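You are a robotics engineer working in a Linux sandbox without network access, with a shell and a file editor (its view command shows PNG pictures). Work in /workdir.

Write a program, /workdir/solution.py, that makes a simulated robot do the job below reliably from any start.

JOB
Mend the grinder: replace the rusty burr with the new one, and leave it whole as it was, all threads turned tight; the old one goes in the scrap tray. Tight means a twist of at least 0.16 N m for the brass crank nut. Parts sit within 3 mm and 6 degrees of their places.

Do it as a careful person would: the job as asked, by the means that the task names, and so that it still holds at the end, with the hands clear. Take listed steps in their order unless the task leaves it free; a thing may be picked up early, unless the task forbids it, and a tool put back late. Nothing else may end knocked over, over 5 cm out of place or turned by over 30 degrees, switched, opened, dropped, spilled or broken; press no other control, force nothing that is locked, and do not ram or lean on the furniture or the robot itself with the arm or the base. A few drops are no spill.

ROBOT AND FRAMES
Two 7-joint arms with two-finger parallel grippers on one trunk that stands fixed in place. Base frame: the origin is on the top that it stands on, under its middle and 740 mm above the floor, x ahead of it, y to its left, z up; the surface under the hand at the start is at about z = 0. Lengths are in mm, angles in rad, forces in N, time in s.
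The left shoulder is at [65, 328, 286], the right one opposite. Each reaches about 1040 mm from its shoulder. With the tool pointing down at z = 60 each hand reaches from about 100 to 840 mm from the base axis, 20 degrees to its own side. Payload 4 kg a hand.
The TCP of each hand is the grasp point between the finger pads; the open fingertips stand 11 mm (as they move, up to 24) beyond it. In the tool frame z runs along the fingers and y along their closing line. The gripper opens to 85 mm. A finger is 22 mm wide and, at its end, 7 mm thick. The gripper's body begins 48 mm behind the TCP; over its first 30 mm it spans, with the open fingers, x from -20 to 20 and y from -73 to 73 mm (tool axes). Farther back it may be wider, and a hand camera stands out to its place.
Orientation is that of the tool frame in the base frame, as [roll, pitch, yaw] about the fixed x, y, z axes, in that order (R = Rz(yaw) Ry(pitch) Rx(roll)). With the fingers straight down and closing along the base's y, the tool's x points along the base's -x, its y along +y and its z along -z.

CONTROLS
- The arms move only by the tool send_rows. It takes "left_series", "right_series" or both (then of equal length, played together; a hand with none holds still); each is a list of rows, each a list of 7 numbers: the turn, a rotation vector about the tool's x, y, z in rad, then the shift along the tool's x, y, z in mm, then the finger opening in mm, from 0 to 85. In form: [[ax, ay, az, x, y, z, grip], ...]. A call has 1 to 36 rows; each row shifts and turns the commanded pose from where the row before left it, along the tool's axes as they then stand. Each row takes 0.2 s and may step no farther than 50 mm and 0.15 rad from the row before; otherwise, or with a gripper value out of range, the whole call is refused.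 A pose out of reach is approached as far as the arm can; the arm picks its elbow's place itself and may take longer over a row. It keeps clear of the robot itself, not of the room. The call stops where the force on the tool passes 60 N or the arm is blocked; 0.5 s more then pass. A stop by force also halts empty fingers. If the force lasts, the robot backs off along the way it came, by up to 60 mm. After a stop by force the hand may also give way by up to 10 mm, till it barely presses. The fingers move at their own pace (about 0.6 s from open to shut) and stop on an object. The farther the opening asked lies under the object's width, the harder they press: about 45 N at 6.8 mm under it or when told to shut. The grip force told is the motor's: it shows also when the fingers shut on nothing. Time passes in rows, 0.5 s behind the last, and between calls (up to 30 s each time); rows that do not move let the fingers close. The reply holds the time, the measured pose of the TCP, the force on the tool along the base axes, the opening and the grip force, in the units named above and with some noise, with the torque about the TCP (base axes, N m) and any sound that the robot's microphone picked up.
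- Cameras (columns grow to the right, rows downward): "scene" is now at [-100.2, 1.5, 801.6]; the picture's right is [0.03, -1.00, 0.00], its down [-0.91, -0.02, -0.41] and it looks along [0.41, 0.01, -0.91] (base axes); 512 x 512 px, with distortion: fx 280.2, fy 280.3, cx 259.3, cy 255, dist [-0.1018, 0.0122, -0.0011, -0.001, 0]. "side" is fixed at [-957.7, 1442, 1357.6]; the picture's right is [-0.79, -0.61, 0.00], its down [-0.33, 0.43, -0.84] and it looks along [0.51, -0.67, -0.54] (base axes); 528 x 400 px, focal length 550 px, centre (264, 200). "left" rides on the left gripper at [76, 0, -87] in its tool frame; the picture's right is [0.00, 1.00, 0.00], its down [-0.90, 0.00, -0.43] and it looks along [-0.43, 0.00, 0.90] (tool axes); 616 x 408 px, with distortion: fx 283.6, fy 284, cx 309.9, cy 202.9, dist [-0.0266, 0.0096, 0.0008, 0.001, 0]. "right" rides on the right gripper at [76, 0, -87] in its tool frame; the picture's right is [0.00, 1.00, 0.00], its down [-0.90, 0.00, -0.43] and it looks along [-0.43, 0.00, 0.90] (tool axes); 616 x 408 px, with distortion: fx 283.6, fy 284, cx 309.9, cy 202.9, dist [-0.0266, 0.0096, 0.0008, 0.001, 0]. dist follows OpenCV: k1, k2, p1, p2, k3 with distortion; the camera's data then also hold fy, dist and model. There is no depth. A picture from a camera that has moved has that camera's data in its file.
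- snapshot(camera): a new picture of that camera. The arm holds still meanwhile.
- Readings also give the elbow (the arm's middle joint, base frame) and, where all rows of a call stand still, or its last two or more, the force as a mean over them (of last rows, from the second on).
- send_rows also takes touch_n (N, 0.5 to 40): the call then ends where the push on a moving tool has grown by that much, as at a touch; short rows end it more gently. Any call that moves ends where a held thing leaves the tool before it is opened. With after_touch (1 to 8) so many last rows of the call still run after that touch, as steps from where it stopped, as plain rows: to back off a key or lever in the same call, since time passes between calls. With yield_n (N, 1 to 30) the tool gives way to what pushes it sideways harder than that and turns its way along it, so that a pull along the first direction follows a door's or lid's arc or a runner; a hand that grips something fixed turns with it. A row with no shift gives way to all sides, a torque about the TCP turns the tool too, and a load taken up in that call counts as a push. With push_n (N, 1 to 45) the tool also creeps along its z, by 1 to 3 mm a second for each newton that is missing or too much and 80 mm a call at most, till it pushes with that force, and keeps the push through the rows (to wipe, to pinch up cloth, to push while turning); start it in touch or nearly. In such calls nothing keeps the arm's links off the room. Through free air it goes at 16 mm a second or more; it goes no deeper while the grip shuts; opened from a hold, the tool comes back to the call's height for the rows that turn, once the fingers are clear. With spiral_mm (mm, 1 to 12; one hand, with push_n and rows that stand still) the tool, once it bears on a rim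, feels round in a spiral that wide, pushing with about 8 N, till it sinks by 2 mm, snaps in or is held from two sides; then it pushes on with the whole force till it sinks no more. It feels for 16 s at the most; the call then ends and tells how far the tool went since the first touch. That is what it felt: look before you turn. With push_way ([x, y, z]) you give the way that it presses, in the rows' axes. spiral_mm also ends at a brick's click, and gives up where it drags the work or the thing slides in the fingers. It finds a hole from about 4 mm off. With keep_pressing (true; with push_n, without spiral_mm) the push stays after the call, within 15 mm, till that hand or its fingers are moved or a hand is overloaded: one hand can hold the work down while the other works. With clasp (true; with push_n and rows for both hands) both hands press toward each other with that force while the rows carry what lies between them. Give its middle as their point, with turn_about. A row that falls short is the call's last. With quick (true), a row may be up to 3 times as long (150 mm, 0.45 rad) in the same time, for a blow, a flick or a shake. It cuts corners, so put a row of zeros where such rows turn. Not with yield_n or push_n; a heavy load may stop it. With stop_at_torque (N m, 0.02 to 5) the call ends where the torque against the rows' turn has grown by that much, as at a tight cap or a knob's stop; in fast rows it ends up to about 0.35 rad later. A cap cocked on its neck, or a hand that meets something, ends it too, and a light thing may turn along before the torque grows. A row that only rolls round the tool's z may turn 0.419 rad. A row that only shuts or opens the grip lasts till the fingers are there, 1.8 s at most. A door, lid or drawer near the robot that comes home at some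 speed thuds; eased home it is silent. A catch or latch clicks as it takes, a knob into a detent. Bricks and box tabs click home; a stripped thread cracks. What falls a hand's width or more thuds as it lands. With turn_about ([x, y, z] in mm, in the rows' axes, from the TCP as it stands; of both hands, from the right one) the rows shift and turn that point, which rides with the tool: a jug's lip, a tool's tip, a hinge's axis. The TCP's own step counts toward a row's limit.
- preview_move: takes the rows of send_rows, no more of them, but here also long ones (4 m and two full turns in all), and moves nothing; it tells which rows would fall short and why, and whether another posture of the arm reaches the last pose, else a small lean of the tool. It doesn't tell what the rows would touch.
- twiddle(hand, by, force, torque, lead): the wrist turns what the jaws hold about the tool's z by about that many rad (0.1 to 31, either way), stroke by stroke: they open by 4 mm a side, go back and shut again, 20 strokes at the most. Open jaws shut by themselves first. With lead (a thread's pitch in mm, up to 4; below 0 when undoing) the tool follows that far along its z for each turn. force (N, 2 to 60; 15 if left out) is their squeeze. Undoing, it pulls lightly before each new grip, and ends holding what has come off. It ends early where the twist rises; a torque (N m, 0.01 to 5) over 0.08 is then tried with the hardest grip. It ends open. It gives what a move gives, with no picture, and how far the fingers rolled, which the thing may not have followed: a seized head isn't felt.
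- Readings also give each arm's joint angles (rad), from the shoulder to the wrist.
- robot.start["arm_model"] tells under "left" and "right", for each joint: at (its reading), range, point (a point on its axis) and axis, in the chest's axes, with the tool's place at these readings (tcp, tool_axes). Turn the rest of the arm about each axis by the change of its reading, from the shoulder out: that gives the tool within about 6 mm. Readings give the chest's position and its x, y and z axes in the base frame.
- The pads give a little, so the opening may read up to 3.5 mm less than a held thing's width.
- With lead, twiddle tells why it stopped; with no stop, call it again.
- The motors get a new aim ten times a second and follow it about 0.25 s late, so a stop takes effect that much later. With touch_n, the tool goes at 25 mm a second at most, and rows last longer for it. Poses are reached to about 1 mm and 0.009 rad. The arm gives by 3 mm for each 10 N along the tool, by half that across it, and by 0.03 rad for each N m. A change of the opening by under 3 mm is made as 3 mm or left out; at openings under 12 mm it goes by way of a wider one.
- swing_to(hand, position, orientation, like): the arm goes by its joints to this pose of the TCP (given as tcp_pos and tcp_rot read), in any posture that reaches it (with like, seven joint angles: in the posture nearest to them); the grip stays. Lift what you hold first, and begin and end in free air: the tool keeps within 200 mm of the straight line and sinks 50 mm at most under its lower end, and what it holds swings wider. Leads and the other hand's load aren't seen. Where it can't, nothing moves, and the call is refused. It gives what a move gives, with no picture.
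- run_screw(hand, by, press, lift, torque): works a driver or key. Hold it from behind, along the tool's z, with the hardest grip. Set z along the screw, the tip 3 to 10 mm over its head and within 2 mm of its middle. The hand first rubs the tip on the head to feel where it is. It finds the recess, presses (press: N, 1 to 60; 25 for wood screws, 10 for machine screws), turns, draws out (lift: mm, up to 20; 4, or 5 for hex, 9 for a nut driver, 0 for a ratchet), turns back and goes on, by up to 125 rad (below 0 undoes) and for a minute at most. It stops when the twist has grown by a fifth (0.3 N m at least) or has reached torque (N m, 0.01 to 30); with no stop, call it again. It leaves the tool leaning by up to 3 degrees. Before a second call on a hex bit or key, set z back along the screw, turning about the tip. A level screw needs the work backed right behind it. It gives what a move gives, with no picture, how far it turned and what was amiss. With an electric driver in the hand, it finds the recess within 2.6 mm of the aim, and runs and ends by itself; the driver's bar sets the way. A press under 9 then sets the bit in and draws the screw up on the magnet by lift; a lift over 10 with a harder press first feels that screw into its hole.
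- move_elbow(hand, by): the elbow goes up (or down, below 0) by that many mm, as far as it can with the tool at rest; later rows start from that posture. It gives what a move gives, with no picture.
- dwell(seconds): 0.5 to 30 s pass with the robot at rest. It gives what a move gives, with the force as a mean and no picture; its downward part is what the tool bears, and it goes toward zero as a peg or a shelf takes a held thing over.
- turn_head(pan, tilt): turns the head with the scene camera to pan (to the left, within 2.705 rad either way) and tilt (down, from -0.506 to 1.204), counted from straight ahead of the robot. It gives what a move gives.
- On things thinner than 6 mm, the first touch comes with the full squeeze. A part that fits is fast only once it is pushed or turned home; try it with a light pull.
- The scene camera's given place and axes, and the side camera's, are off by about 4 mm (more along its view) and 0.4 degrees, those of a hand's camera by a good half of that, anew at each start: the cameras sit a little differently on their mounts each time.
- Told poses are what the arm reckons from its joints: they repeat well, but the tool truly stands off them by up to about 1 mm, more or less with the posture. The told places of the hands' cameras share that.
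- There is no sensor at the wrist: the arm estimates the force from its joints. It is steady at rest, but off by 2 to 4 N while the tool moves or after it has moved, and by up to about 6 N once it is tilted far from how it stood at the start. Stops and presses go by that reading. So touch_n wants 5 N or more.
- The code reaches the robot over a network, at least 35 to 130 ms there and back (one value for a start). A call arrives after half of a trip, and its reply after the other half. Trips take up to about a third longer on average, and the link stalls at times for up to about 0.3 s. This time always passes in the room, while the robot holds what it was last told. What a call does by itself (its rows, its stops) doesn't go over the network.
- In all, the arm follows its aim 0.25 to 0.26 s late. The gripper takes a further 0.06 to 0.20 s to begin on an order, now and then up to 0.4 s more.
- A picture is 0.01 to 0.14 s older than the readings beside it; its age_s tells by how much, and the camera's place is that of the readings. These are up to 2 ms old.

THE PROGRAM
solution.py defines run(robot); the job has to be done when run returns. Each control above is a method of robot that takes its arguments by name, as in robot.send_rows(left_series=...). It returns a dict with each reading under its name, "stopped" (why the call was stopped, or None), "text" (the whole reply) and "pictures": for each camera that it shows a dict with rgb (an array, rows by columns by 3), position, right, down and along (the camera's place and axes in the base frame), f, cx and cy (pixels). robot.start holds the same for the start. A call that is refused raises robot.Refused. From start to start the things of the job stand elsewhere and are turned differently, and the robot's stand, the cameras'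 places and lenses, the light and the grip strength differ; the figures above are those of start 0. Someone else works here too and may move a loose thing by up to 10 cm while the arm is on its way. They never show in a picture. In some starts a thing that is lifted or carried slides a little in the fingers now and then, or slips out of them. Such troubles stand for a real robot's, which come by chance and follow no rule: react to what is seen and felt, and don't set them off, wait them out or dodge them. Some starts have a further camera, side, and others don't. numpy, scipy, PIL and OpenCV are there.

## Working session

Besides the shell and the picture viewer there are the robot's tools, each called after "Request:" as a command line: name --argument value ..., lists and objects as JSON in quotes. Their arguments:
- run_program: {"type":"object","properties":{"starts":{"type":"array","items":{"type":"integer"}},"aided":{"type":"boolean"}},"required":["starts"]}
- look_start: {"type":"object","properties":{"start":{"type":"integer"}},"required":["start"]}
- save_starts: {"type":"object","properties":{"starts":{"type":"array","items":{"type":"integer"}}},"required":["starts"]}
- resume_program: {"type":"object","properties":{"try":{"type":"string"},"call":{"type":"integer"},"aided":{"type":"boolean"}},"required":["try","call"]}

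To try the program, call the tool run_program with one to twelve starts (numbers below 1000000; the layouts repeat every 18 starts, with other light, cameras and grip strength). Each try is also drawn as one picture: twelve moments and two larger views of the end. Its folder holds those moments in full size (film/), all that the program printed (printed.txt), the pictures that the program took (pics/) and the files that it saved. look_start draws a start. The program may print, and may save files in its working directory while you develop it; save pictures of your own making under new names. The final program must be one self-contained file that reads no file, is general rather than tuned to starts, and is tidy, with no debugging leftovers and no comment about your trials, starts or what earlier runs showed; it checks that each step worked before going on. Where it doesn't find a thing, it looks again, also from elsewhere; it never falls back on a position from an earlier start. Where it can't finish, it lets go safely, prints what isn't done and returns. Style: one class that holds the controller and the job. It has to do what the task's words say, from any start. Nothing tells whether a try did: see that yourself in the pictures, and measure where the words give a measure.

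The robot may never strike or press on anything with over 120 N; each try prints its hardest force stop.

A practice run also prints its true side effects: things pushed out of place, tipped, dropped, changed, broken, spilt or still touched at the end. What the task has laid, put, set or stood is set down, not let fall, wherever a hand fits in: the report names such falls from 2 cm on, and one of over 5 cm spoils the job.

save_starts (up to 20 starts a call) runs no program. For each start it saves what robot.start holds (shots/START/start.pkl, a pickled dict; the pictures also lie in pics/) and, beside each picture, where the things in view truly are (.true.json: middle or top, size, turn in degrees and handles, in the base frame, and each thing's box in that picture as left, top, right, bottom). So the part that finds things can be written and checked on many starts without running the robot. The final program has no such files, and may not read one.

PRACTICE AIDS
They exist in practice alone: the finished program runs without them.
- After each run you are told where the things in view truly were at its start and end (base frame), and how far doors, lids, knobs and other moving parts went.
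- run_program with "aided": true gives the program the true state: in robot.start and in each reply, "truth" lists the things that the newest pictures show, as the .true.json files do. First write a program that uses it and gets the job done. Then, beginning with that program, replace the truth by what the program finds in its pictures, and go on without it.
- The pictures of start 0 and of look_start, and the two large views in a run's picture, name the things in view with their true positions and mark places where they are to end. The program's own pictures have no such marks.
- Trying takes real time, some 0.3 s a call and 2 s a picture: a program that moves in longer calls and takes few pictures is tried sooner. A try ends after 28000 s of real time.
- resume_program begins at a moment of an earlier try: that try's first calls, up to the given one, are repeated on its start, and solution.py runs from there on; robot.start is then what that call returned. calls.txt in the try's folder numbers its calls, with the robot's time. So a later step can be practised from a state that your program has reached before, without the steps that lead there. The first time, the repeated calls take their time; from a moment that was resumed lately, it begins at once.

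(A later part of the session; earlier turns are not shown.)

```bash
cd /workdir && cat > dev/lg.sh <<'E'
#!/bin/bash
# usage: lg.sh run_start from to
awk -v a=${2:-0} -v b=${3:-99999} '$1>=a && $1<=b' /workdir/runs/$1/log.txt | grep -v -e '> travel' -e '= True' | sed -e 's/  */ /g' -e 's/\[ /[/g' -e 's/ \]/]/g' -e 's/send_ro //' | cut -c1-${4:-210}
E
chmod +x dev/lg.sh; dev/lg.sh 020_start1 0 400 170
```

```text
 0.0 > prepare
 8.6 > survey 0.0 1.0
 9.6 #4 PIC 1
 9.6 spot leaflet score 0.70 [780. 172.5 0.] 
 9.6 spot body score 0.62 [472.5 -98.8 0.] est-true [-3.5 3.2 0.] tilt 0
 9.6 spot tray score 0.98 [731.5 -193. 0.] 
 9.6 spot new burr score 1.00 [262.3 3.5 0.] est-true [-4.7 -5.5 0.] tilt 0
 9.6 = ['leaflet', 'body', 'tray', 'new burr']
 9.6 > calibrate
 9.6 > search body
 9.6 > overlook
 14.5 #5 18 [472.9 -98.1 270.6] w 85.2 F [1.6 0.2 -1.4] q [0.6 0.4 0.1 1.4 -0. 1.3 0.1] ez 670 
 14.5 #6 PIC 2
 14.5 > locate body inf
 14.5 refine body share 0.20 [477.1 -99.4 0.4] tilt 0.0 est-true [1.1 2.6 0.4] tilt 0
 14.5 refine body share 0.20 [477.6 -99.9 0.4] tilt 0.0 est-true [1.6 2.1 0.4] tilt 0
 14.5 spot body score 0.24 [472.5 -105.5 0.] est-true [-3.5 -3.5 0.] tilt 0
 14.5 refine body share 0.81 [477.4 -103.7 0.5] tilt 0.0 est-true [1.4 -1.7 0.5] tilt 0
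 14.5 refine body share 0.86 [477.5 -103.7 0.5] tilt 0.0 est-true [1.5 -1.7 0.5] tilt 0
 14.5 > overlook
 16.5 #7 3 [477.9 -103.2 270.8] w 85.2 F [0.7 0.1 -0.2] q [0.6 0.4 0.1 1.4 -0.1 1.3 0.1] ez 668 
 16.5 #8 PIC 3
 16.5 > locate body
 16.5 refine body share 0.91 [477.1 -104. 0.1] tilt 0.0 est-true [1.1 -2. 0.1] tilt 0
 16.5 refine body share 0.97 [477.1 -104. 0.1] tilt 0.0 est-true [1.1 -2. 0.1] tilt 0
 20.5 #9 16 [476.2 -104.4 270.4] w 85.2 F [1.4 0.8 -1.1] q [0.8 0.4 0.5 1.5 -0.2 1.3 -1.7] ez 665 
 22.4 #10 4 12 [477.7 -104.2 234.9] w 85.2 F [1.4 -0.4 -1.8] q [0.9 0.5 0.6 1.5 -0.3 1.2 -1.6] ez 656 
 22.4 #11 PIC 4
 22.4 > locate body
 22.4 refine body share 0.91 [475.9 -102. -0.1] tilt 0.0 est-true [-0.1 0. -0.1] tilt 0
 22.4 refine body share 0.99 [475.9 -101.9 -0.2] tilt 0.0 est-true [-0.1 0.1 -0.2] tilt 0
 26.5 #12 16 [476. -102.1 235.3] w 85.2 F [0.3 -0.2 -0.7] q [0.6 0.5 0.1 1.5 -0. 1.2 0.] ez 665 
 26.5 #13 PIC 5
 26.5 > locate body
 26.5 refine body share 0.88 [477.1 -103.7 0.1] tilt 0.0 est-true [1.1 -1.7 0.1] tilt 0
 26.5 refine body share 0.95 [477.1 -103.7 0.2] tilt 0.0 est-true [1.1 -1.7 0.2] tilt 0
 30.6 #14 16 [476.4 -103.4 235.1] w 85.2 F [2. 0.2 -0.4] q [0.3 0.5 -0.3 1.5 0.2 1.2 1.8] ez 661 
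 30.6 #15 PIC 6
 30.6 > locate body
 30.6 refine body share 0.65 [478.3 -101.9 0.8] tilt 0.0 est-true [2.3 0.1 0.8] tilt 0
 30.6 refine body share 0.82 [478.3 -101.8 0.8] tilt 0.0 est-true [2.3 0.2 0.8] tilt 0
 30.6 refine crank share 0.78 [477.8 -102.3 145.1] tilt 4.3 est-true [1.3 0. 0.3] tilt 4
 30.6 mount [-0.7 -1.2 0.1] [-1.6 -1.7 -0.7] crank -0.08360201884767561 est-true [1.1 -0.4 0.1] tilt 0 est-true [-0.8 -0.3 3.1] tilt 4
 30.6 > remove nut
 30.6 > take nut
 30.6 > approach nut
 32.2 #16 1 [476.3 -103.3 235.2] w 50.4 F [1.8 0.2 -0.3] q [0.3 0.5 -0.3 1.5 0.2 1.2 1.8] ez 661 
 36.0 #17 16 [476.9 -101.4 234.9] w 50.4 F [1.1 1.1 -1.3] q [0.6 0.5 0.1 1.5 -0.1 1.2 0.1] ez 664 
 37.0 #18 2 12 [477.1 -102.5 224.8] w 50.4 F [1.9 0.8 -1.1] q [0.6 0.5 0.1 1.5 -0. 1.2 0.1] ez 662 
 37.0 > find body
 37.0 #19 PIC 7
 37.0 > locate body
 37.0 refine body share 0.92 [477.2 -102.3 -0.1] tilt 0.0 est-true [1.2 -0.3 -0.1] tilt 0
 37.0 refine body share 1.00 [477.2 -102.3 -0.2] tilt 0.0 est-true [1.2 -0.3 -0.2] tilt 0
 37.9 #20 1 [477.2 -102.5 225.3] w 50.4 F [1.9 0.9 -1.] q [0.6 0.5 0.1 1.5 -0. 1.2 0.1] ez 662 
 39.3 #21 3 8 [477.5 -102.2 203.7] w 50.4 F [1.7 0.9 -0.9] q [0.6 0.5 0.1 1.6 -0.1 1.1 0.1] ez 658 
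 40.1 #22 1 [476.7 -102.4 200.9] w 50.4 F [2.4 0.7 -1.2] q [0.6 0.5 0.1 1.6 -0.1 1.1 0.1] ez 657 
 40.8 #23 1 [476.8 -102.2 201.] w 50.4 F [2. 0.9 -1.4] q [0.6 0.5 0.1 1.6 -0.1 1.1 0.1] ez 657 
 41.5 #24 1 [476.9 -102.3 201.7] w 50.4 F [2.2 0.7 -1.2] q [0.6 0.5 0.1 1.6 -0.1 1.1 0.1] ez 658 
 43.5 #25 7 7 [477. -102.7 183.2] w 50.4 F [0.7 0.7 -0.9] q [0.6 0.5 0.1 1.6 -0.1 1. 0.1] ez 653 
 43.5 > unscrew
 112.9 !! MOVED brass crank nut [476.0, -102.0, 166.0] -> [476.0, -102.0, 168.0] 46.0 0
 112.9 #26 twiddle -15.707963267948966 -1.25 40 [476.7 -102.4 185.3] w 44.0 F [0.2 0.5 -0.9] q [-0.1 0.8 -1.2 1.6 0.8 1.3 3.1] ez 580 fingers rolled: -13.107; strokes: 6
 112.9 > square_up
 113.7 #27 1 [477.6 -102.4 185.4] w 44.0 F [-0.6 -0.1 -1.1] q [-0.1 0.8 -1.2 1.6 0.8 1.3 3.] ez 574 
 114.4 #28 1 [477.5 -102.1 185.2] w 44.0 F [-0.7 0.7 -0.8] q [-0.1 0.8 -1.2 1.6 0.8 1.3 3.] ez 570 
 115.2 #29 1 [476.7 -102.1 185.4] w 44.0 F [-0.7 0.7 -0.4] q [-0.1 0.8 -1.2 1.6 0.8 1.3 3.] ez 571 
 115.9 #30 1 [476.7 -102.1 185.4] w 44.0 F [-0.7 0.7 -0.5] q [-0.1 0.8 -1.2 1.6 0.8 1.3 3.] ez 571 
 116.7 #31 1 [477.6 -102.2 185.2] w 44.0 F [-0.7 0.6 -0.4] q [-0.1 0.8 -1.2 1.6 0.8 1.3 3.] ez 569 
 187.4 !! MOVED brass crank nut [476.0, -102.0, 168.0] -> [476.0, -102.0, 171.0] 46.0 0
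 187.4 #32 twiddle -15.707963267948966 -1.25 40 [476.6 -102.3 187.6] w 44.0 F [-0.1 0.3 -1.3] q [-0.2 0.8 -1.2 1.6 0.8 1.3 3.] ez 572 fingers rolled: -12.566; strokes: 5
 187.4 > square_up
 188.1 #33 1 [477.5 -102.7 187.8] w 44.0 F [0.9 -0.5 -0.3] q [-0.2 0.9 -1.2 1.6 0.8 1.3 3.] ez 568 
 188.9 #34 1 [477.5 -102.5 187.7] w 44.0 F [1. -0.5 -0.3] q [-0.2 0.9 -1.2 1.6 0.8 1.3 3.] ez 568 
 189.6 #35 1 [477.5 -102.4 187.6] w 44.0 F [1.2 -0.9 -0.6] q [-0.1 0.8 -1.2 1.6 0.8 1.3 3.] ez 568 
 258.3 !! MOVED brass crank nut [476.0, -102.0, 171.0] -> [476.0, -103.0, 178.0] 45.0 0
 258.3 #36 twiddle -15.707963267948966 -1.25 40 [475.8 -103.3 195.4] w 28.8 F [0.8 0.4 -1.8] q [-0.2 0.8 -1.3 1.6 0.8 1.3 3.] ez 570 fingers rolled: -12.566; strokes: 5; 
 258.3 > close_on nut
 259.1 #37 1 [475.8 -103.3 195.3] w 28.8 F [0.7 0.4 -1.9] q [-0.2 0.8 -1.3 1.6 0.8 1.3 3.] ez 570 
 259.1 > draw_off
 259.8 #38 1 [475.8 -103. 196.3] w 28.8 F [1. 0.8 -1.5] q [-0.2 0.8 -1.3 1.6 0.8 1.3 3.] ez 571 est-true [-0.2 -1. -0.6] tilt 1 
 261.6 #39 6 12 [476.2 -103. 223.3] w 28.8 F [-0.5 0.5 -2.4] q [-0.2 0.8 -1.3 1.5 0.8 1.4 3.] ez 569 est-true [0.2 -1.1 -0.6] tilt 1 
 261.6 #40 PIC 8
 261.6 > measure_hold
 261.6 refine nut share 0.79 [477.5 -102. 198.] tilt 0.1 est-true [1.5 -0. -0.5] tilt 1
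 261.6 > put_aside
 267.6 #41 25 [451.3 85.8 239.6] w 28.8 F [0.8 0.4 -1.2] q [0.6 0.7 -0.5 1.1 0.3 1.4 0.] ez 602 est-true [-1.1 -1.2 -1.2] tilt 1 
 274.7 #42 17 12 [451.3 87.3 74.9] w 28.8 F [0.9 0.5 -1.6] q [0.6 0.9 -0.4 1.3 0.4 1. -0.] ez 551 est-true [-1.1 -0.7 -0.9] tilt 1 
 274.7 > set_down
 276.7 #43 4 8 [451.2 86.4 38.7] w 28.8 F [0.3 0.8 -0.9] q [0.6 0.9 -0.4 1.4 0.4 0.9 -0.1] ez 533 est-true [-1.2 -1.6 -1.1] tilt 0 
 279.4 #44 11 6 [451.7 86.2 24.4] w 28.8 F [0.7 0.6 -0.5] q [0.6 1. -0.4 1.4 0.4 0.9 -0.1] ez 526 est-true [-0.7 -1.8 -1.4] tilt 0 stopped in row 11 (right hand): the for
 279.4 > let_go
 280.3 #45 1 [451.6 86.2 24.3] w 50.0 F [0.9 0.7 -0.9] q [0.6 1. -0.4 1.4 0.4 0.9 -0.1] ez 526 
 283.7 #46 8 10 [451.4 85.3 94.2] w 50.0 F [1.4 0.6 -1.5] q [0.6 0.9 -0.4 1.3 0.4 1. -0.] ez 560 
 283.7 > find nut
 283.7 #47 PIC 9
 283.7 > locate nut
 283.7 refine nut share 0.80 [451.7 86.4 -0.1] tilt 0.0 est-true [0.7 -0.6 -0.6] tilt 0
 283.7 > remove crank
 283.7 > take crank
 283.7 > approach crank
 284.8 #48 1 [451.7 85.4 94.5] w 34.0 F [1.1 1. -2.] q [0.6 0.9 -0.4 1.3 0.4 1. -0.] ez 560 
 290.1 #49 23 [502.1 -96.5 224.5] w 34.0 F [0.7 0.5 -1.] q [-0.1 0.8 -1.1 1.4 0.7 1.4 2.4] ez 594 
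 290.1 > find body
 290.1 #50 PIC 10
 290.1 > locate body
 290.1 refine body share 0.89 [476.9 -102.6 -0.1] tilt 0.0 est-true [0.9 -0.6 -0.1] tilt 0
 290.1 refine body share 0.90 [476.9 -102.6 -0.1] tilt 0.0 est-true [0.9 -0.6 -0.1] tilt 0
 291.0 #51 1 [503.1 -96.5 221.6] w 34.0 F [0.6 1.3 -0.7] q [-0.1 0.8 -1.1 1.3 0.6 1.4 2.4] ez 580 
 292.9 #52 4 8 [503.5 -96.5 186.2] w 34.0 F [-0.1 0.4 -0.7] q [-0.1 0.9 -1.1 1.4 0.7 1.4 2.3] ez 567 
 293.7 #53 1 [503.6 -96.4 184.5] w 34.0 F [-0.1 0.2 -0.6] q [-0.1 0.9 -1.1 1.4 0.7 1.4 2.3] ez 566 
 295.4 #54 6 7 [503.4 -96.8 166.1] w 34.0 F [0.1 0.4 -0.9] q [-0.1 0.9 -1. 1.4 0.7 1.3 2.3] ez 560 
 295.4 > close_on crank
 296.6 #55 1 [503.4 -96.4 166.4] w 13.2 F [0.2 1.6 -1.] q [-0.1 0.9 -1. 1.4 0.7 1.3 2.3] ez 561 
 296.6 > draw_off
 297.5 #56 2 [502.2 -97.1 168.8] w 13.2 F [1.4 1.7 -1.4] q [-0.1 0.8 -1.1 1.5 0.7 1.2 2.3] ez 576 est-true [0.3 -0.8 0.5] tilt 0 
 300.3 #57 11 12 [500.9 -97. 221.5] w 12.8 F [1.1 0.7 -2.1] q [-0.1 0.8 -1.1 1.4 0.7 1.3 2.3] ez 594 est-true [0. -0.7 0.2] tilt 0 
 300.3 #58 PIC 11
 300.3 > measure_hold
 300.3 refine crank share 0.58 [476.2 -103.1 198.1] tilt 1.0 est-true [-0.1 -1.1 0.7] tilt 0
 300.3 > put_aside
 306.9 #59 28 [324.6 187.4 221.2] w 12.8 F [0.2 0.4 -1.4] q [1. 0.7 -0.2 1.1 0.1 1.3 -1.4] ez 601 est-true [0.7 0.6 1.2] tilt 1 
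 313.5 #60 15 12 [323.9 187.4 72.5] w 12.8 F [1.3 0.6 -1.2] q [1. 0.9 -0.2 1.3 0.2 1. -1.4] ez 556 est-true [1. 0.5 0.5] tilt 1 
 313.5 > set_down
 315.5 #61 4 8 [324.9 187.4 36.6] w 12.8 F [0.9 -0.5 -1.6] q [1. 0.9 -0.2 1.3 0.2 0.9 -1.4] ez 539 est-true [1. 0.5 0.6] tilt 1 
 317.9 #62 11 6 [324.9 187.6 24.5] w 12.8 F [-0.2 0.3 -0.1] q [1. 0.9 -0.1 1.3 0.2 0.9 -1.4] ez 531 est-true [1. 0.8 0.5] tilt 1 stopped in row 10 (right hand): the force
 317.9 > let_go
 318.9 #63 1 [324.9 187.6 24.3] w 34.0 F [0.2 0.8 -0.4] q [1. 0.9 -0.1 1.3 0.2 0.9 -1.4] ez 532 
 322.2 #64 7 10 [325.1 187.8 94.9] w 34.0 F [1. 0.4 -1.1] q [1. 0.8 -0.2 1.3 0.1 1. -1.4] ez 565 
 322.2 > find crank
 322.2 #65 PIC 12
 322.2 > locate crank
 322.2 refine crank share 0.51 [351.4 183. 0.2] tilt 0.0 est-true [1.9 0.2 0.2] tilt 0
 322.2 spot crank score 1.00 [343.7 183.8 0.] est-true [-5.1 4.1 0.] tilt 0
 322.2 refine crank share 0.50 [351.4 183. 0.2] tilt 0.0 est-true [1.9 0.3 0.2] tilt 0
 322.2 > remove hopper
 322.2 > take hopper
 322.2 > approach hopper
 323.9 #66 1 [325. 188. 94.2] w 80.0 F [-0.1 1.7 -0.7] q [1. 0.8 -0.2 1.3 0.1 1. -1.4] ez 564 
 327.9 #67 17 [478.6 -103. 223.7] w 80.0 F [0. 0.4 -0.9] q [0.3 0.5 -0.3 1.5 0.2 1.2 -0.1] ez 656 
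 327.9 > find body
 327.9 #68 PIC 13
 327.9 > locate body
 327.9 refine body share 0.92 [477.1 -102.6 -0.] tilt 0.0 est-true [1.1 -0.6 -0.] tilt 0
 327.9 refine body share 0.98 [477.1 -102.6 -0.] tilt 0.0 est-true [1.1 -0.6 -0.] tilt 0
 328.8 #69 1 [477.6 -102.2 224.9] w 80.0 F [-0.3 0.2 -0.4] q [0.3 0.5 -0.3 1.5 0.2 1.2 -0.1] ez 657 
 332.2 #70 7 8 [477.7 -102.2 158.2] w 80.0 F [0.2 -0.1 -1.] q [0.3 0.6 -0.3 1.6 0.2 1. -0.2] ez 641 
 333.2 #71 1 [477.4 -102.2 157.1] w 80.0 F [0.3 -0.2 -1.4] q [0.3 0.6 -0.3 1.6 0.2 1. -0.1] ez 640 
 333.9 #72 1 [477.4 -103.3 157.2] w 80.0 F [0.2 0. -1.1] q [0.3 0.6 -0.3 1.6 0.2 1. -0.1] ez 641 
 334.7 #73 1 [476.5 -102.3 156.9] w 80.0 F [0.5 0.5 -0.9] q [0.3 0.6 -0.3 1.6 0.2 1. -0.2] ez 641 
 335.4 #74 1 [477.6 -102.2 157.2] w 80.0 F [-0.6 0.7 -1.5] q [0.3 0.6 -0.3 1.6 0.2 1. -0.1] ez 642 
 336.1 #75 1 [477.5 -102.3 157.2] w 80.0 F [-0.6 0.7 -1.5] q [0.3 0.6 -0.3 1.6 0.2 1. -0.1] ez 642 
 338.1 #76 7 7 [477.1 -102.6 138.6] w 80.0 F [0.5 0. -0.1] q [0.3 0.6 -0.3 1.7 0.2 0.9 -0.2] ez 635 
 338.1 > close_on hopper
 339.2 #77 1 [477. -102.7 138.4] w 56.4 F [0.3 -0.3 -0.5] q [0.3 0.6 -0.3 1.7 0.2 0.9 -0.2] ez 635 
 339.2 > draw_off
 340.1 #78 1 [476.8 -102.7 138.8] w 56.4 F [-0.1 0.1 -0.5] q [0.3 0.6 -0.3 1.7 0.2 0.9 -0.2] ez 636 est-true [1. -0.9 0.4] tilt 0 
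 345.3 #79 23 12 [476.4 -102.4 251.5] w 56.4 F [-0.1 -0.1 -1.9] q [0.3 0.5 -0.3 1.5 0.2 1.2 -0.1] ez 663 est-true [0.6 -0.6 0.1] tilt 0 
 345.3 #80 PIC 14
 345.3 > measure_hold
 345.3 refine hopper share 0.69 [477.2 -102.2 185.8] tilt 0.1 est-true [1.3 -0.2 0.8] tilt 0
 345.3 > put_aside
 348.2 #81 10 [554.3 -275. 269.8] w 56.4 F [-0.4 0.6 -2.6] q [-0. 0.5 -0.2 1.3 0.1 1.3 -0.] ez 657 est-true [1.2 0. 1.1] tilt 0 
 354.8 #82 16 12 [554.6 -275.2 116.] w 56.4 F [0.5 0.2 -2.2] q [-0. 0.7 -0.2 1.6 0.1 0.9 -0.1] ez 620 est-true [1.5 -0.2 0.3] tilt 0 
 354.8 > set_down
 356.8 #83 4 8 [554.5 -274.8 79.3] w 56.4 F [0.4 0.5 -1.8] q [0. 0.7 -0.2 1.6 0.2 0.8 -0.1] ez 604 est-true [1.4 0.2 0.6] tilt 0 
 359.3 #84 11 6 [554.6 -274.8 66.2] w 56.4 F [-0.4 0.6 0.4] q [0. 0.7 -0.2 1.6 0.2 0.8 -0.1] ez 598 est-true [1.6 -0.9 0.5] tilt 0 stopped in row 10 (right hand): the for
 359.3 > let_go
 360.4 #85 1 [554.6 -274.8 66.2] w 80.8 F [-0.1 0.7 -0.2] q [0. 0.7 -0.2 1.6 0.2 0.8 -0.1] ez 598 
 363.8 #86 7 10 [554.1 -274.7 136.4] w 80.8 F [0.4 1.5 -1.2] q [-0. 0.6 -0.2 1.6 0.1 1. -0.] ez 627 
 363.8 > find hopper
 363.8 #87 PIC 15
 363.8 > locate hopper
 363.8 refine hopper share 0.85 [554.8 -274.4 -0.] tilt 0.0 est-true [0.8 -0.4 -0.] tilt 0
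 363.8 > remove old burr
 363.8 > take old burr
 363.8 > approach old burr
 364.9 #88 1 [554.2 -274.6 136.5] w 62.8 F [0.5 1.4 -1.3] q [-0. 0.6 -0.2 1.6 0.1 1. -0.] ez 627 
 370.1 #89 23 [475.8 -107.5 239.3] w 62.8 F [1.3 0.3 -1.2] q [-0.6 0.5 -0.9 1.9 -0.4 0.7 1.4] ez 657 
 371.2 #90 2 12 [475.8 -108. 224.1] w 62.8 F [-0.1 1.3 -1.] q [-0.5 0.5 -0.9 1.9 -0.4 0.6 1.5] ez 651 
 371.2 > find body
 371.2 #91 PIC 16
 371.2 > locate body
 371.2 refine body share 1.00 [477.2 -102.7 -0.1] tilt 0.0 est-true [1.2 -0.7 -0.1] tilt 0
 371.2 refine body share 1.00 [477.2 -102.7 -0.2] tilt 0.0 est-true [1.2 -0.7 -0.2] tilt 0
 372.1 #92 1 [475.9 -107.8 224.4] w 62.8 F [0.9 0.4 -0.4] q [-0.6 0.5 -0.9 1.9 -0.4 0.6 1.5] ez 649 
 376.6 #93 11 8 [475.9 -107.9 124.4] w 62.8 F [1.7 1.8 -0.6] q [-0.5 0.8 -0.8 2. -0.3 0.3 1.6] ez 593 
 377.4 #94 1 [476.7 -107.9 122.6] w 62.8 F [1.9 0.9 -0.2] q [-0.5 0.8 -0.8 2. -0.3 0.3 1.6] ez 591 
 378.1 #95 1 [475.9 -108. 122.6] w 62.8 F [1.5 1.1 -0.5] q [-0.5 0.8 -0.8 2. -0.3 0.3 1.6] ez 592 
 378.9 #96 1 [476. -108. 122.6] w 62.8 F [1.5 1.1 -0.4] q [-0.5 0.8 -0.8 2. -0.3 0.3 1.6] ez 592 
 380.8 #97 7 7 [476.1 -107.8 104.4] w 62.8 F [0.7 1.5 -1.4] q [-0.5 0.8 -0.8 2. -0.3 0.3 1.6] ez 578 
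 380.8 > close_on old burr
 382.5 #98 1 [476.4 -107.4 104.3] w 43.2 F [-0.8 1.9 -1.] q [-0.5 0.8 -0.8 2. -0.3 0.3 1.6] ez 581 
 382.5 > draw_off
 383.2 #99 1 [476.4 -107.4 104.3] w 43.2 F [-0.4 2.1 -1.] q [-0.5 0.8 -0.8 2. -0.3 0.3 1.6] ez 581 est-true [0.3 0.3 -0.2] tilt 0 
 388.4 #100 23 12 [476.5 -107.1 215.8] w 43.2 F [0.7 1.5 -4.] q [-0.5 0.6 -0.9 1.9 -0.3 0.6 1.4] ez 647 est-true [0.4 -0.4 0.3] tilt 0 
 388.4 #101 PIC 17
 388.4 > measure_hold
 388.4 refine old burr share 0.61 [478. -102.4 186.5] tilt 0.1 est-true [1. -0.4 0.5] tilt 0
 388.4 > scrap
 391.4 #102 11 [728.6 -196.6 241.3] w 43.2 F [0.5 1.2 -2.5] q [-0.3 0.8 -0.6 1.2 -0.2 0.9 1.1] ez 581 est-true [0.6 -0.9 -0.] tilt 1 
 395.8 #103 10 12 [728.8 -196.7 142.8] w 43.2 F [0.5 1.7 -1.7] q [-0.4 0.9 -0.6 1.3 -0.2 0.7 1.2] ez 538 est-true [0.8 -0.8 0.5] tilt 0 
 395.8 > find tray
 395.8 #104 PIC 18
 395.8 > locate tray
 395.8 refine tray share 0.82 [734.5 -196.4 -0.4] tilt 0.0 est-true [0.5 0.6 -0.4] tilt 0
 395.8 spot tray score 0.34 [735. -189.5 0.] est-true [1. 7.5 0.] tilt 0
 395.8 refine tray share 0.74 [734.2 -196.4 -0.3] tilt 0.0 est-true [0.2 0.6 -0.3] tilt 0
 396.8 #105 1 [734.1 -194.2 143.1] w 43.2 F [1.4 0.4 -2.1] q [-0.3 0.9 -0.6 1.3 -0.2 0.7 1.2] ez 537 est-true [1.1 -0.3 -0.2] tilt 0 
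 396.8 > set_down 52
```

```bash
cd /workdir && dev/lg.sh 020_start1 396 9000 150 | grep -v -e 'refine body' -e PIC -e '> '
```

```text
 396.8 #105 1 [734.1 -194.2 143.1] w 43.2 F [1.4 0.4 -2.1] q [-0.3 0.9 -0.6 1.3 -0.2 0.7 1.2] ez 537 est-true [1.1 -0.3 -0.2] tilt 0 
 401.1 #106 10 8 [733.7 -195.1 46.7] w 43.2 F [1.8 1.8 -2.8] q [-0.4 1.1 -0.6 1.3 -0.2 0.5 1.3] ez 478 est-true [0.7 -1.2 0.4] tilt 0 
 403.8 #107 11 6 [734.3 -195.1 33.2] w 43.2 F [1.4 0.3 -0.5] q [-0.4 1.1 -0.6 1.3 -0.2 0.5 1.3] ez 469 est-true [1.3 -1.2 -0.1] tilt 0 stopped in row 
 404.7 #108 1 [734.4 -195.1 33.2] w 52.4 F [1.2 0.3 0.1] q [-0.4 1.1 -0.6 1.3 -0.2 0.5 1.3] ez 469 
 408.1 #109 8 10 [733.6 -195.7 103.1] w 52.8 F [1.2 1.8 -0.8] q [-0.4 1. -0.6 1.3 -0.2 0.6 1.2] ez 514 
 409.2 #110 1 [733.6 -195.7 103.1] w 62.8 F [1.2 1.8 -1.] q [-0.4 1. -0.6 1.3 -0.2 0.6 1.2] ez 514 
 415.3 #111 26 [257.8 7.6 270.8] w 62.8 F [2.2 0. 1.4] q [1.8 0.4 0.4 1.7 0.5 1.3 -2.1] ez 669 
 422.8 #112 18 12 [257.9 7.2 100.6] w 62.8 F [3. -0.7 0.7] q [1.8 0.7 0.4 1.9 0.5 0.9 -2.3] ez 601 
 422.8 refine new burr share 0.91 [268.3 9.5 0.2] tilt 0.0 est-true [1.3 0.5 0.2] tilt 0
 423.7 #114 1 [263.6 13.6 100.9] w 62.8 F [2.9 -0.7 0.] q [1.8 0.7 0.4 1.9 0.5 0.9 -2.3] ez 598 
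 426.3 #115 6 8 [263.9 11.9 50.2] w 62.4 F [3.7 -0.4 1.4] q [1.8 0.8 0.4 1.9 0.4 0.8 -2.3] ez 564 
 427.0 #116 1 [263.7 12.7 47.9] w 62.8 F [3.7 -0.4 1.] q [1.8 0.9 0.4 1.9 0.4 0.8 -2.3] ez 560 
 427.8 #117 1 [263.5 12. 47.7] w 62.8 F [3.6 -1.2 0.8] q [1.8 0.8 0.4 1.9 0.4 0.8 -2.3] ez 563 
 429.5 #118 6 7 [263.4 12.5 29.9] w 62.8 F [2.5 -1.2 1.3] q [1.8 0.9 0.4 1.9 0.4 0.7 -2.3] ez 549 
 431.1 #119 1 [263.5 12.4 30.] w 44.0 F [2.7 -1.2 1.2] q [1.8 0.9 0.4 1.9 0.4 0.7 -2.3] ez 549 
 432.4 #120 4 [263.8 12.9 75.2] w 44.0 F [4. 0.3 -1.5] q [1.8 0.8 0.4 1.9 0.4 0.8 -2.3] ez 582 est-true [0.6 0.1 0.4] tilt 0 
 432.4 refine new burr share 0.53 [268.8 10.2 45.5] tilt 0.1 est-true [0.8 0.2 0.5] tilt 0
 436.4 #122 15 [471.1 -100.4 240.7] w 44.0 F [2. -0.3 -1.7] q [1.3 0.3 0.6 2. 0.7 0.7 -1.7] ez 679 est-true [0.6 -0.2 0.] tilt 0 
 437.9 #123 3 12 [472.3 -100.3 215.9] w 44.0 F [3.1 0.3 -0.7] q [1.3 0.4 0.6 2. 0.7 0.7 -1.7] ez 672 est-true [0.8 -0.1 0.2] tilt 0 
 437.9 spot body score 0.35 [484.8 -107.2 0.] est-true [8.8 -5.2 0.] tilt 0
 439.3 #125 1 [472.4 -100.2 216.] w 44.0 F [3.1 0.2 -0.6] q [1.3 0.4 0.6 2. 0.7 0.7 -1.7] ez 672 est-true [0.9 -0. 0.3] tilt 0 
 439.3 refine new burr share 0.48 [478.1 -102.2 186.5] tilt 0.1 est-true [1.1 -0.2 0.5] tilt 0
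 439.3 spot body score 0.34 [483. -105.5 0.] est-true [7. -3.5 0.] tilt 0
 440.7 #127 1 10 [471.2 -100.5 209.] w 44.0 F [2. 0.3 -0.3] q [1.3 0.4 0.6 2. 0.7 0.6 -1.7] ez 670 est-true [0.8 -0.5 0.5] tilt 0 
 441.5 #128 1 [471.6 -100. 204.7] w 44.0 F [2.3 0.5 -1.4] q [1.3 0.4 0.6 2. 0.7 0.6 -1.8] ez 668 est-true [1.2 -0. 0.2] tilt 0 
 442.2 #129 1 [471.6 -100.8 204.8] w 44.0 F [1.9 0.5 -1.4] q [1.3 0.4 0.6 2. 0.7 0.6 -1.7] ez 668 est-true [1.1 -0.7 0.3] tilt 0 
 450.1 #130 36 6 [472.3 -100.7 105.1] w 44.0 F [2. 0.6 0.4] q [1.4 0.7 0.7 2.1 0.8 0.3 -2.] ez 607 est-true [0.9 -0.6 0.6] tilt 0 stopped in row 36 (r
 451.2 #131 1 [472.3 -100.7 105.1] w 62.4 F [2.4 0.6 0.2] q [1.4 0.7 0.7 2.1 0.8 0.3 -2.] ez 607 
 456.6 #132 12 10 [472.2 -100.9 225.] w 62.4 F [3.7 -1.2 1.1] q [1.3 0.4 0.6 2. 0.7 0.7 -1.7] ez 676 
 457.7 #133 1 [472.2 -100.9 225.] w 80.4 F [3.8 -1.2 1.] q [1.3 0.4 0.6 2. 0.7 0.7 -1.7] ez 676 
 460.4 #134 9 [554.5 -274.9 239.2] w 80.4 F [1.4 -0.6 0.3] q [-0.1 0.5 -0.3 1.4 0.1 1.2 -0.1] ez 652 
 465.2 #135 11 12 [554.7 -275. 137.] w 80.4 F [1.5 0.8 -0.5] q [-0.1 0.6 -0.3 1.6 0.2 1. -0.1] ez 625 
 465.2 refine hopper share 0.86 [554.8 -274.6 -0.1] tilt 0.0 est-true [0.8 -0.6 -0.1] tilt 0
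 466.1 #137 1 [554.7 -275.1 136.9] w 80.4 F [1.5 0.7 -0.4] q [-0.1 0.6 -0.3 1.6 0.2 1. -0.1] ez 625 
 468.6 #138 5 8 [554.1 -274.7 86.6] w 80.4 F [0.4 0.2 -0.7] q [-0. 0.7 -0.2 1.6 0.2 0.8 -0.1] ez 607 
 469.3 #139 1 [555.4 -274.6 84.7] w 80.4 F [0.7 0.9 -0.7] q [-0. 0.7 -0.2 1.6 0.2 0.8 -0.1] ez 605 
 470.1 #140 1 [554.9 -274.6 84.8] w 80.4 F [0.7 0.8 -0.6] q [-0. 0.7 -0.2 1.6 0.2 0.8 -0.1] ez 606 
 471.9 #141 6 7 [554.6 -274.7 67.1] w 80.4 F [0.8 0.1 -1.4] q [-0. 0.7 -0.2 1.6 0.2 0.8 -0.1] ez 597 
 473.0 #142 1 [554.8 -274.7 67.2] w 56.4 F [1.1 0.2 -1.5] q [-0. 0.7 -0.2 1.6 0.2 0.8 -0.1] ez 597 
 474.3 #143 4 [554.5 -274.8 112.4] w 56.4 F [0.6 0.2 -2.9] q [-0. 0.7 -0.2 1.6 0.2 0.9 -0.1] ez 617 est-true [0.4 0.4 0.1] tilt 0 
 474.3 refine hopper share 0.71 [555.3 -274.4 46.2] tilt 0.1 est-true [1.2 -0.4 0.2] tilt 0
 477.9 #145 14 [476. -102.8 269.7] w 56.4 F [0.9 0.6 -1.1] q [0.2 0.5 -0.4 1.4 0.2 1.3 -0.1] ez 663 est-true [1.6 0.8 0.5] tilt 0 
 479.2 #146 2 12 [476.5 -102.9 252.2] w 56.4 F [1.4 0.4 -2.7] q [0.2 0.5 -0.4 1.5 0.2 1.2 -0.1] ez 660 est-true [1. 0.6 1.] tilt 0 
 480.1 #148 1 [476.5 -102.8 252.] w 56.4 F [1.5 0.4 -2.7] q [0.2 0.5 -0.4 1.5 0.2 1.2 -0.1] ez 661 est-true [1.1 0.8 0.8] tilt 0 
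 480.1 refine hopper share 0.84 [477.6 -102.1 186.] tilt 0.2 est-true [1.5 0.9 1.] tilt 0
 484.5 #150 12 10 [476.4 -103.2 162.] w 56.4 F [0.7 0.9 -0.8] q [0.2 0.6 -0.4 1.6 0.2 1. -0.2] ez 640 est-true [1.3 0.4 1.] tilt 0 
 485.2 #151 1 [475.8 -103.2 157.] w 56.4 F [0. -0.3 -2.2] q [0.3 0.6 -0.4 1.6 0.2 1. -0.2] ez 640 est-true [1.7 0.4 1.] tilt 0 
 487.7 #152 9 6 [476. -102.6 139.] w 56.4 F [1. 0.4 -0.6] q [0.2 0.6 -0.4 1.7 0.3 0.9 -0.2] ez 633 est-true [1.9 -0. 1.] tilt 0 stopped in row 9 (righ
 488.8 #153 1 [476.1 -102.6 139.] w 80.4 F [0.2 0.1 -0.9] q [0.2 0.6 -0.4 1.6 0.3 0.9 -0.2] ez 631 
 492.8 #154 9 10 [476.3 -103.2 225.5] w 80.8 F [0.9 0.8 -1.4] q [0.2 0.5 -0.4 1.5 0.2 1.2 -0.2] ez 654 
 493.9 #155 1 [476.5 -103.1 225.5] w 34.0 F [1.1 0.5 -1.2] q [0.2 0.5 -0.4 1.5 0.2 1.2 -0.2] ez 655 
 497.1 #156 13 [325.2 186.9 225.1] w 34.0 F [0.4 1. -1.6] q [1. 0.7 -0.2 1.1 0.2 1.4 -1.4] ez 601 
 502.9 #157 13 12 [325.5 186.8 94.9] w 34.0 F [0.7 1.1 -0.5] q [1. 0.9 -0.2 1.3 0.2 1. -1.4] ez 562 
 502.9 refine crank share 0.00 [354.5 180.6 0.2] tilt 0.0 est-true [-27.9 -45.2 0.2] tilt 0
 502.9 spot crank score 1.00 [368.1 208.3 0.] est-true [-0.8 4.8 0.] tilt 0
 502.9 refine crank share 0.68 [374. 206.8 0.2] tilt 0.0 est-true [1.4 0.1 0.2] tilt 0
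 502.9 = False
 505.2 #159 7 [355.6 224.6 95.3] w 34.0 F [0.9 1.2 -1.5] q [1. 0.9 -0.1 1. 0.1 1.2 -1.9] ez 531 
 505.2 refine crank share 0.77 [374.1 206.6 0.4] tilt 0.0 est-true [1.5 -0.1 0.4] tilt 0
 506.1 #161 1 [355.5 224.5 95.6] w 34.0 F [0.9 1.2 -1.5] q [1. 0.9 -0.1 1. 0.1 1.2 -1.9] ez 531 
 508.6 #162 6 8 [355.7 224.5 45.1] w 34.0 F [0.8 1.5 -0.3] q [1.1 1. -0.1 1.1 0.1 1.1 -1.9] ez 509 
 509.4 #163 1 [355.4 224.4 44.4] w 34.0 F [1. 0.4 -0.3] q [1.1 1. -0.1 1.1 0.1 1. -1.9] ez 510 
 510.1 #164 1 [355.9 224.3 44.] w 34.0 F [0.9 0.7 -0.2] q [1.1 1. -0.1 1.1 0.1 1. -1.9] ez 510 
 512.1 #165 7 7 [355.7 224.2 25.1] w 34.0 F [0.1 0.3 -0.9] q [1.1 1. -0.1 1.1 0.1 1. -1.9] ez 499 
 513.2 #166 1 [355.7 224.2 25.3] w 13.2 F [0.3 0.1 -0.6] q [1.1 1. -0.1 1.1 0.1 1. -1.9] ez 499 
 514.6 #167 4 [355.9 224.3 69.9] w 12.8 F [1.1 0.2 -1.9] q [1. 1. -0.1 1.1 0.1 1.1 -1.9] ez 521 est-true [1.4 -0.3 0.] tilt 0 
 514.6 refine crank share 0.62 [374.6 206.9 45.] tilt 0.2 est-true [2.1 -0.8 0.1] tilt 0
 522.6 #169 36 [503.4 -96.1 220.5] w 12.8 F [0.5 1.4 -1.1] q [-0.1 0.8 -1.1 1.4 0.7 1.4 2.3] ez 587 est-true [-0.3 -1.5 0.6] tilt 0 
 523.5 #171 1 [502.1 -96.3 221.9] w 12.8 F [0.3 0.7 -1.3] q [-0.1 0.8 -1.1 1.4 0.7 1.4 2.3] ez 590 est-true [-0.6 -1.7 0.1] tilt 0 
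 523.5 refine crank share 0.52 [478.1 -102. 196.9] tilt 0.6 est-true [-0.1 -1. 0.3] tilt 0
 525.0 #173 3 10 [501.9 -96.9 203.7] w 12.8 F [0.3 0.8 -0.8] q [-0.1 0.8 -1.1 1.4 0.7 1.3 2.3] ez 581 est-true [-0.3 -0.6 1.] tilt 1 
 525.8 #174 1 [501.7 -96.6 198.3] w 12.8 F [1.3 1.2 -0.6] q [-0.1 0.8 -1.1 1.4 0.7 1.3 2.3] ez 579 est-true [-0.5 -0.4 0.6] tilt 1 
 526.5 #175 1 [501.5 -96.7 199.5] w 12.8 F [1.6 1.2 -1.2] q [-0.1 0.8 -1.1 1.4 0.7 1.3 2.3] ez 580 est-true [-0.7 -0.4 0.8] tilt 0 
 529.7 #176 12 6 [501.2 -97.2 169.3] w 12.8 F [0.5 0.7 -0.3] q [-0.1 0.8 -1.1 1.5 0.8 1.3 2.3] ez 569 est-true [-0. -0.9 0.6] tilt 1 stopped in row 12
 530.9 #177 1 [501.1 -97.2 169.2] w 34.0 F [0.1 0.7 -0.7] q [-0.1 0.8 -1.1 1.5 0.8 1.3 2.3] ez 570 
 533.6 #178 6 10 [500.9 -96.4 225.1] w 34.0 F [1.8 0.4 -1.5] q [-0.1 0.8 -1.1 1.4 0.7 1.4 2.3] ez 589 
 534.6 #179 1 [500.9 -96.5 225.] w 50.0 F [1.7 0.4 -1.3] q [-0.1 0.8 -1.1 1.4 0.7 1.4 2.3] ez 588 
 539.0 #180 19 [451.1 86.8 226.2] w 50.0 F [0.5 1. -0.5] q [0.6 0.7 -0.5 1.1 0.3 1.4 0.] ez 598 
 544.7 #181 14 12 [450.5 85.9 94.4] w 50.0 F [1.1 0.3 -1.2] q [0.6 0.9 -0.4 1.3 0.4 1. -0.] ez 560 
 544.7 refine nut share 0.87 [451.8 86.2 -0.2] tilt 0.0 est-true [0.8 -0.8 -0.7] tilt 0
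 545.6 #183 1 [451.7 85.7 96.3] w 50.0 F [1.1 0.6 -1.] q [0.6 0.9 -0.4 1.3 0.4 1. -0.] ez 560 
 548.2 #184 6 8 [451. 86.5 45.3] w 50.0 F [0.7 0.4 0.8] q [0.6 0.9 -0.4 1.4 0.4 0.9 -0.1] ez 536 
 548.9 #185 1 [451.5 85.5 42.7] w 50.0 F [-0.2 -0.7 0.] q [0.6 0.9 -0.4 1.4 0.4 0.9 -0.1] ez 534 
 549.7 #186 1 [452.3 86.2 43.4] w 50.0 F [0.5 -0.2 -0.6] q [0.6 0.9 -0.4 1.3 0.4 0.9 -0.1] ez 534 
 550.4 #187 1 [452.4 86.1 43.5] w 50.0 F [0.7 -0.2 -0.4] q [0.6 0.9 -0.4 1.3 0.4 0.9 -0.1] ez 534 
 551.1 #188 1 [451.3 86.2 43.4] w 50.0 F [1.6 -0.2 -0.6] q [0.6 0.9 -0.4 1.4 0.4 0.9 -0.1] ez 536 
 551.9 #189 1 [451.3 86.6 42.8] w 50.0 F [1.2 -0.3 -0.2] q [0.6 0.9 -0.4 1.3 0.4 1. -0.1] ez 533 
 553.7 #190 6 7 [452.1 85.8 25.] w 50.0 F [0.1 1.4 -1.1] q [0.6 1. -0.4 1.3 0.4 0.9 -0.1] ez 523 
 555.0 #191 1 [452.2 85.8 25.3] w 28.8 F [1. 0.5 -0.8] q [0.6 1. -0.4 1.4 0.4 0.9 -0.1] ez 526 
 556.4 #192 4 [453. 86. 70.] w 28.8 F [0.2 0.5 -2.3] q [0.6 0.9 -0.4 1.3 0.4 1. -0.1] ez 546 est-true [1. 0.2 -1.] tilt 0 
 556.4 refine nut share 1.00 [452.9 85.5 44.7] tilt 0.2 est-true [-0. -0.5 0.2] tilt 0
 559.7 #194 13 [478. -102.7 224.] w 28.8 F [1.9 1. -2.5] q [0.2 0.5 -0.4 1.5 0.2 1.2 -0.1] ez 655 est-true [-0.3 -1.1 0.2] tilt 0 
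 560.6 #196 1 [478.3 -101.2 222.1] w 28.8 F [1.4 1. -2.2] q [0.2 0.5 -0.4 1.5 0.2 1.2 -0.2] ez 654 est-true [0. -0.6 -0.7] tilt 0 
 560.6 refine nut share 0.94 [478.2 -101.3 196.9] tilt 0.2 est-true [0.2 -0.3 -0.6] tilt 0
 562.1 #198 3 10 [476.8 -102. 204.9] w 28.8 F [1.1 1.3 -1.] q [0.2 0.5 -0.4 1.6 0.2 1.1 -0.2] ez 653 est-true [-0.2 -0.1 0.2] tilt 0 
 563.0 #199 1 [476.9 -102.1 199.7] w 28.8 F [0. 0.6 -1.1] q [0.2 0.5 -0.4 1.6 0.2 1.1 -0.2] ez 651 est-true [-0.1 -0.2 -0.] tilt 0 
 564.5 #200 8 6 [476.6 -102.6 190.7] w 28.8 F [0.4 1. -0.3] q [0.2 0.5 -0.4 1.6 0.2 1.1 -0.2] ez 650 est-true [0.6 -0.7 -0.] tilt 0 stopped in row 5 (
 614.6 #201 twiddle 12.566370614359172 1.25 20 0.25 [477.1 -102. 188.1] w 44.0 F [0. 0.1 -1.7] q [1. 0.6 0.8 1.6 -0.4 1.1 -2.7] ez 636 fingers rolled:
 615.3 #202 1 [477.4 -102. 188.1] w 44.0 F [0.6 0.4 -1.1] q [1. 0.6 0.8 1.6 -0.4 1.1 -2.7] ez 632 
 616.1 #203 1 [477.3 -102.1 188.] w 44.0 F [0.5 0.5 -1.1] q [1. 0.6 0.8 1.6 -0.4 1.1 -2.7] ez 633 
 674.6 #204 twiddle 12.566370614359172 1.25 20 0.25 [477.1 -102.1 185.1] w 44.0 F [0. 0.4 -0.5] q [1. 0.6 0.8 1.6 -0.4 1.1 -2.7] ez 633 fingers rolled
 675.3 #205 1 [477.2 -102. 185.1] w 44.0 F [1.1 -0.4 -1.3] q [1. 0.6 0.8 1.6 -0.4 1.1 -2.7] ez 634 
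 676.1 #206 1 [477.1 -102.2 185.] w 44.0 F [1.1 -0.4 -1.4] q [1. 0.6 0.8 1.6 -0.4 1.1 -2.7] ez 634 
 741.9 #207 twiddle 12.566370614359172 1.25 20 0.25 [476.6 -102.2 182.9] w 44.0 F [0.1 1. -1.9] q [0.9 0.5 0.6 1.6 -0.3 1.1 -1.7] ez 645 fingers rolle
 742.6 #208 1 [476.6 -102.2 182.9] w 44.0 F [0.2 1. -1.9] q [0.9 0.5 0.6 1.6 -0.3 1.1 -1.7] ez 645 
 743.4 #209 1 [477.6 -102.3 182.9] w 44.0 F [-0.2 0.7 -1.7] q [0.9 0.5 0.6 1.6 -0.3 1.1 -1.7] ez 644 
 744.1 #210 1 [477.5 -102.4 182.6] w 44.0 F [0.3 0.7 -1.4] q [0.8 0.5 0.5 1.6 -0.3 1.1 -1.7] ez 645 
 744.9 #211 1 [477.6 -102.4 182.8] w 44.0 F [0.3 0.7 -1.5] q [0.8 0.5 0.5 1.6 -0.3 1.1 -1.7] ez 645 
 745.8 #212 1 [477.6 -102.3 182.8] w 50.0 F [0.3 0.7 -1.4] q [0.8 0.5 0.5 1.6 -0.3 1.1 -1.7] ez 645 
 746.5 #213 1 [477.4 -102.8 182.9] w 50.0 F [0.7 1.2 -2.1] q [0.8 0.5 0.6 1.6 -0.3 1.1 -1.7] ez 644 
 747.3 #214 1 [477.7 -101.7 182.6] w 50.0 F [0.9 0.8 -1.6] q [0.9 0.5 0.6 1.6 -0.3 1.1 -1.8] ez 643 
 748.1 #215 1 [476.9 -102.8 183.] w 50.0 F [1. 1.3 -1.6] q [0.9 0.5 0.6 1.6 -0.3 1.1 -1.8] ez 644 
 748.8 #216 1 [477.1 -102. 183.1] w 50.0 F [1.1 0.8 -0.9] q [0.9 0.5 0.6 1.6 -0.3 1.1 -1.8] ez 643 
 749.6 #217 1 [477.1 -102.4 182.9] w 50.0 F [-0.4 0.7 -0.8] q [0.9 0.5 0.6 1.6 -0.3 1.1 -1.9] ez 643 
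 750.3 #218 1 [477.1 -102.4 182.9] w 50.0 F [0. 0.4 -0.1] q [0.9 0.5 0.6 1.6 -0.3 1.1 -1.9] ez 643 
 751.1 #219 1 [476.8 -102.5 182.] w 50.0 F [0.6 0.4 -1.3] q [0.9 0.6 0.6 1.6 -0.3 1.1 -1.9] ez 642 
 751.8 #220 1 [477.5 -101.9 182.4] w 50.0 F [0. 0.3 -1.2] q [0.9 0.6 0.6 1.6 -0.3 1.1 -1.9] ez 642 
 752.6 #221 1 [477.6 -103. 182.8] w 50.0 F [0.5 0.3 -0.9] q [0.9 0.6 0.6 1.6 -0.4 1.1 -1.9] ez 642 
 753.3 #222 1 [477.6 -102.4 182.8] w 50.0 F [0. 0. -1.3] q [0.9 0.6 0.6 1.6 -0.4 1.1 -2.] ez 641 
 754.5 #223 3 [477.7 -102.3 183.] w 50.0 F [-0.9 -0.3 -0.8] q [0.8 0.5 0.5 1.6 -0.3 1.1 -1.7] ez 645 
 755.6 #224 1 [476.6 -102.2 183.] w 28.8 F [-3.8 -0.6 0.1] q [0.8 0.5 0.5 1.6 -0.3 1.1 -1.7] ez 645 
 756.4 #225 1 [476.7 -102.4 183.] w 28.8 F [-3.1 -0.1 -0.6] q [0.8 0.5 0.5 1.6 -0.3 1.1 -1.7] ez 645 
 757.1 #226 1 [476.6 -102.2 183.] w 28.8 F [-2.5 0.1 -0.9] q [0.9 0.5 0.6 1.6 -0.3 1.1 -1.8] ez 643 
 757.9 #227 1 [476.7 -102.2 182.9] w 28.8 F [-2. -0.8 -0.6] q [0.9 0.5 0.6 1.6 -0.3 1.1 -1.8] ez 643 
 758.6 #228 1 [476.7 -102.4 182.9] w 29.2 F [-2.9 -1.8 -0.9] q [0.9 0.5 0.6 1.6 -0.3 1.1 -1.8] ez 643 
 759.4 #229 1 [476.6 -102.5 182.9] w 29.2 F [-3.3 -1.7 -0.5] q [0.9 0.5 0.6 1.6 -0.3 1.1 -1.8] ez 643 
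 760.1 #230 1 [476.7 -102.7 182.7] w 29.6 F [-5.5 -1. 1.8] q [0.9 0.5 0.6 1.6 -0.3 1.1 -1.9] ez 643 
 760.9 #231 1 [476.7 -102.4 182.7] w 29.6 F [-5.1 -0.7 -0.1] q [0.9 0.6 0.6 1.6 -0.3 1.1 -1.9] ez 643 
 761.6 #232 1 [476.7 -102. 182.6] w 29.6 F [-4.9 -0.5 0.2] q [0.9 0.6 0.6 1.6 -0.3 1.1 -1.9] ez 642 
 762.4 #233 1 [476.6 -102.4 182.6] w 29.6 F [-4.5 0.2 -0.5] q [0.9 0.6 0.6 1.6 -0.3 1.1 -2.] ez 641 
 763.1 #234 1 [476.7 -102.2 182.6] w 30.0 F [-7.5 -0.9 0.2] q [0.9 0.6 0.6 1.6 -0.4 1.1 -2.] ez 642 
 764.5 #235 1 [476.7 -102.2 182.6] w 50.4 F [0.4 -0.3 -2.] q [0.9 0.6 0.6 1.6 -0.4 1.1 -2.] ez 642 
 764.5 = 0.34
 766.8 #236 5 10 [479.9 -102.4 228.1] w 50.4 F [0.9 1.1 -0.6] q [0.9 0.5 0.6 1.5 -0.3 1.2 -2.] ez 653 
```

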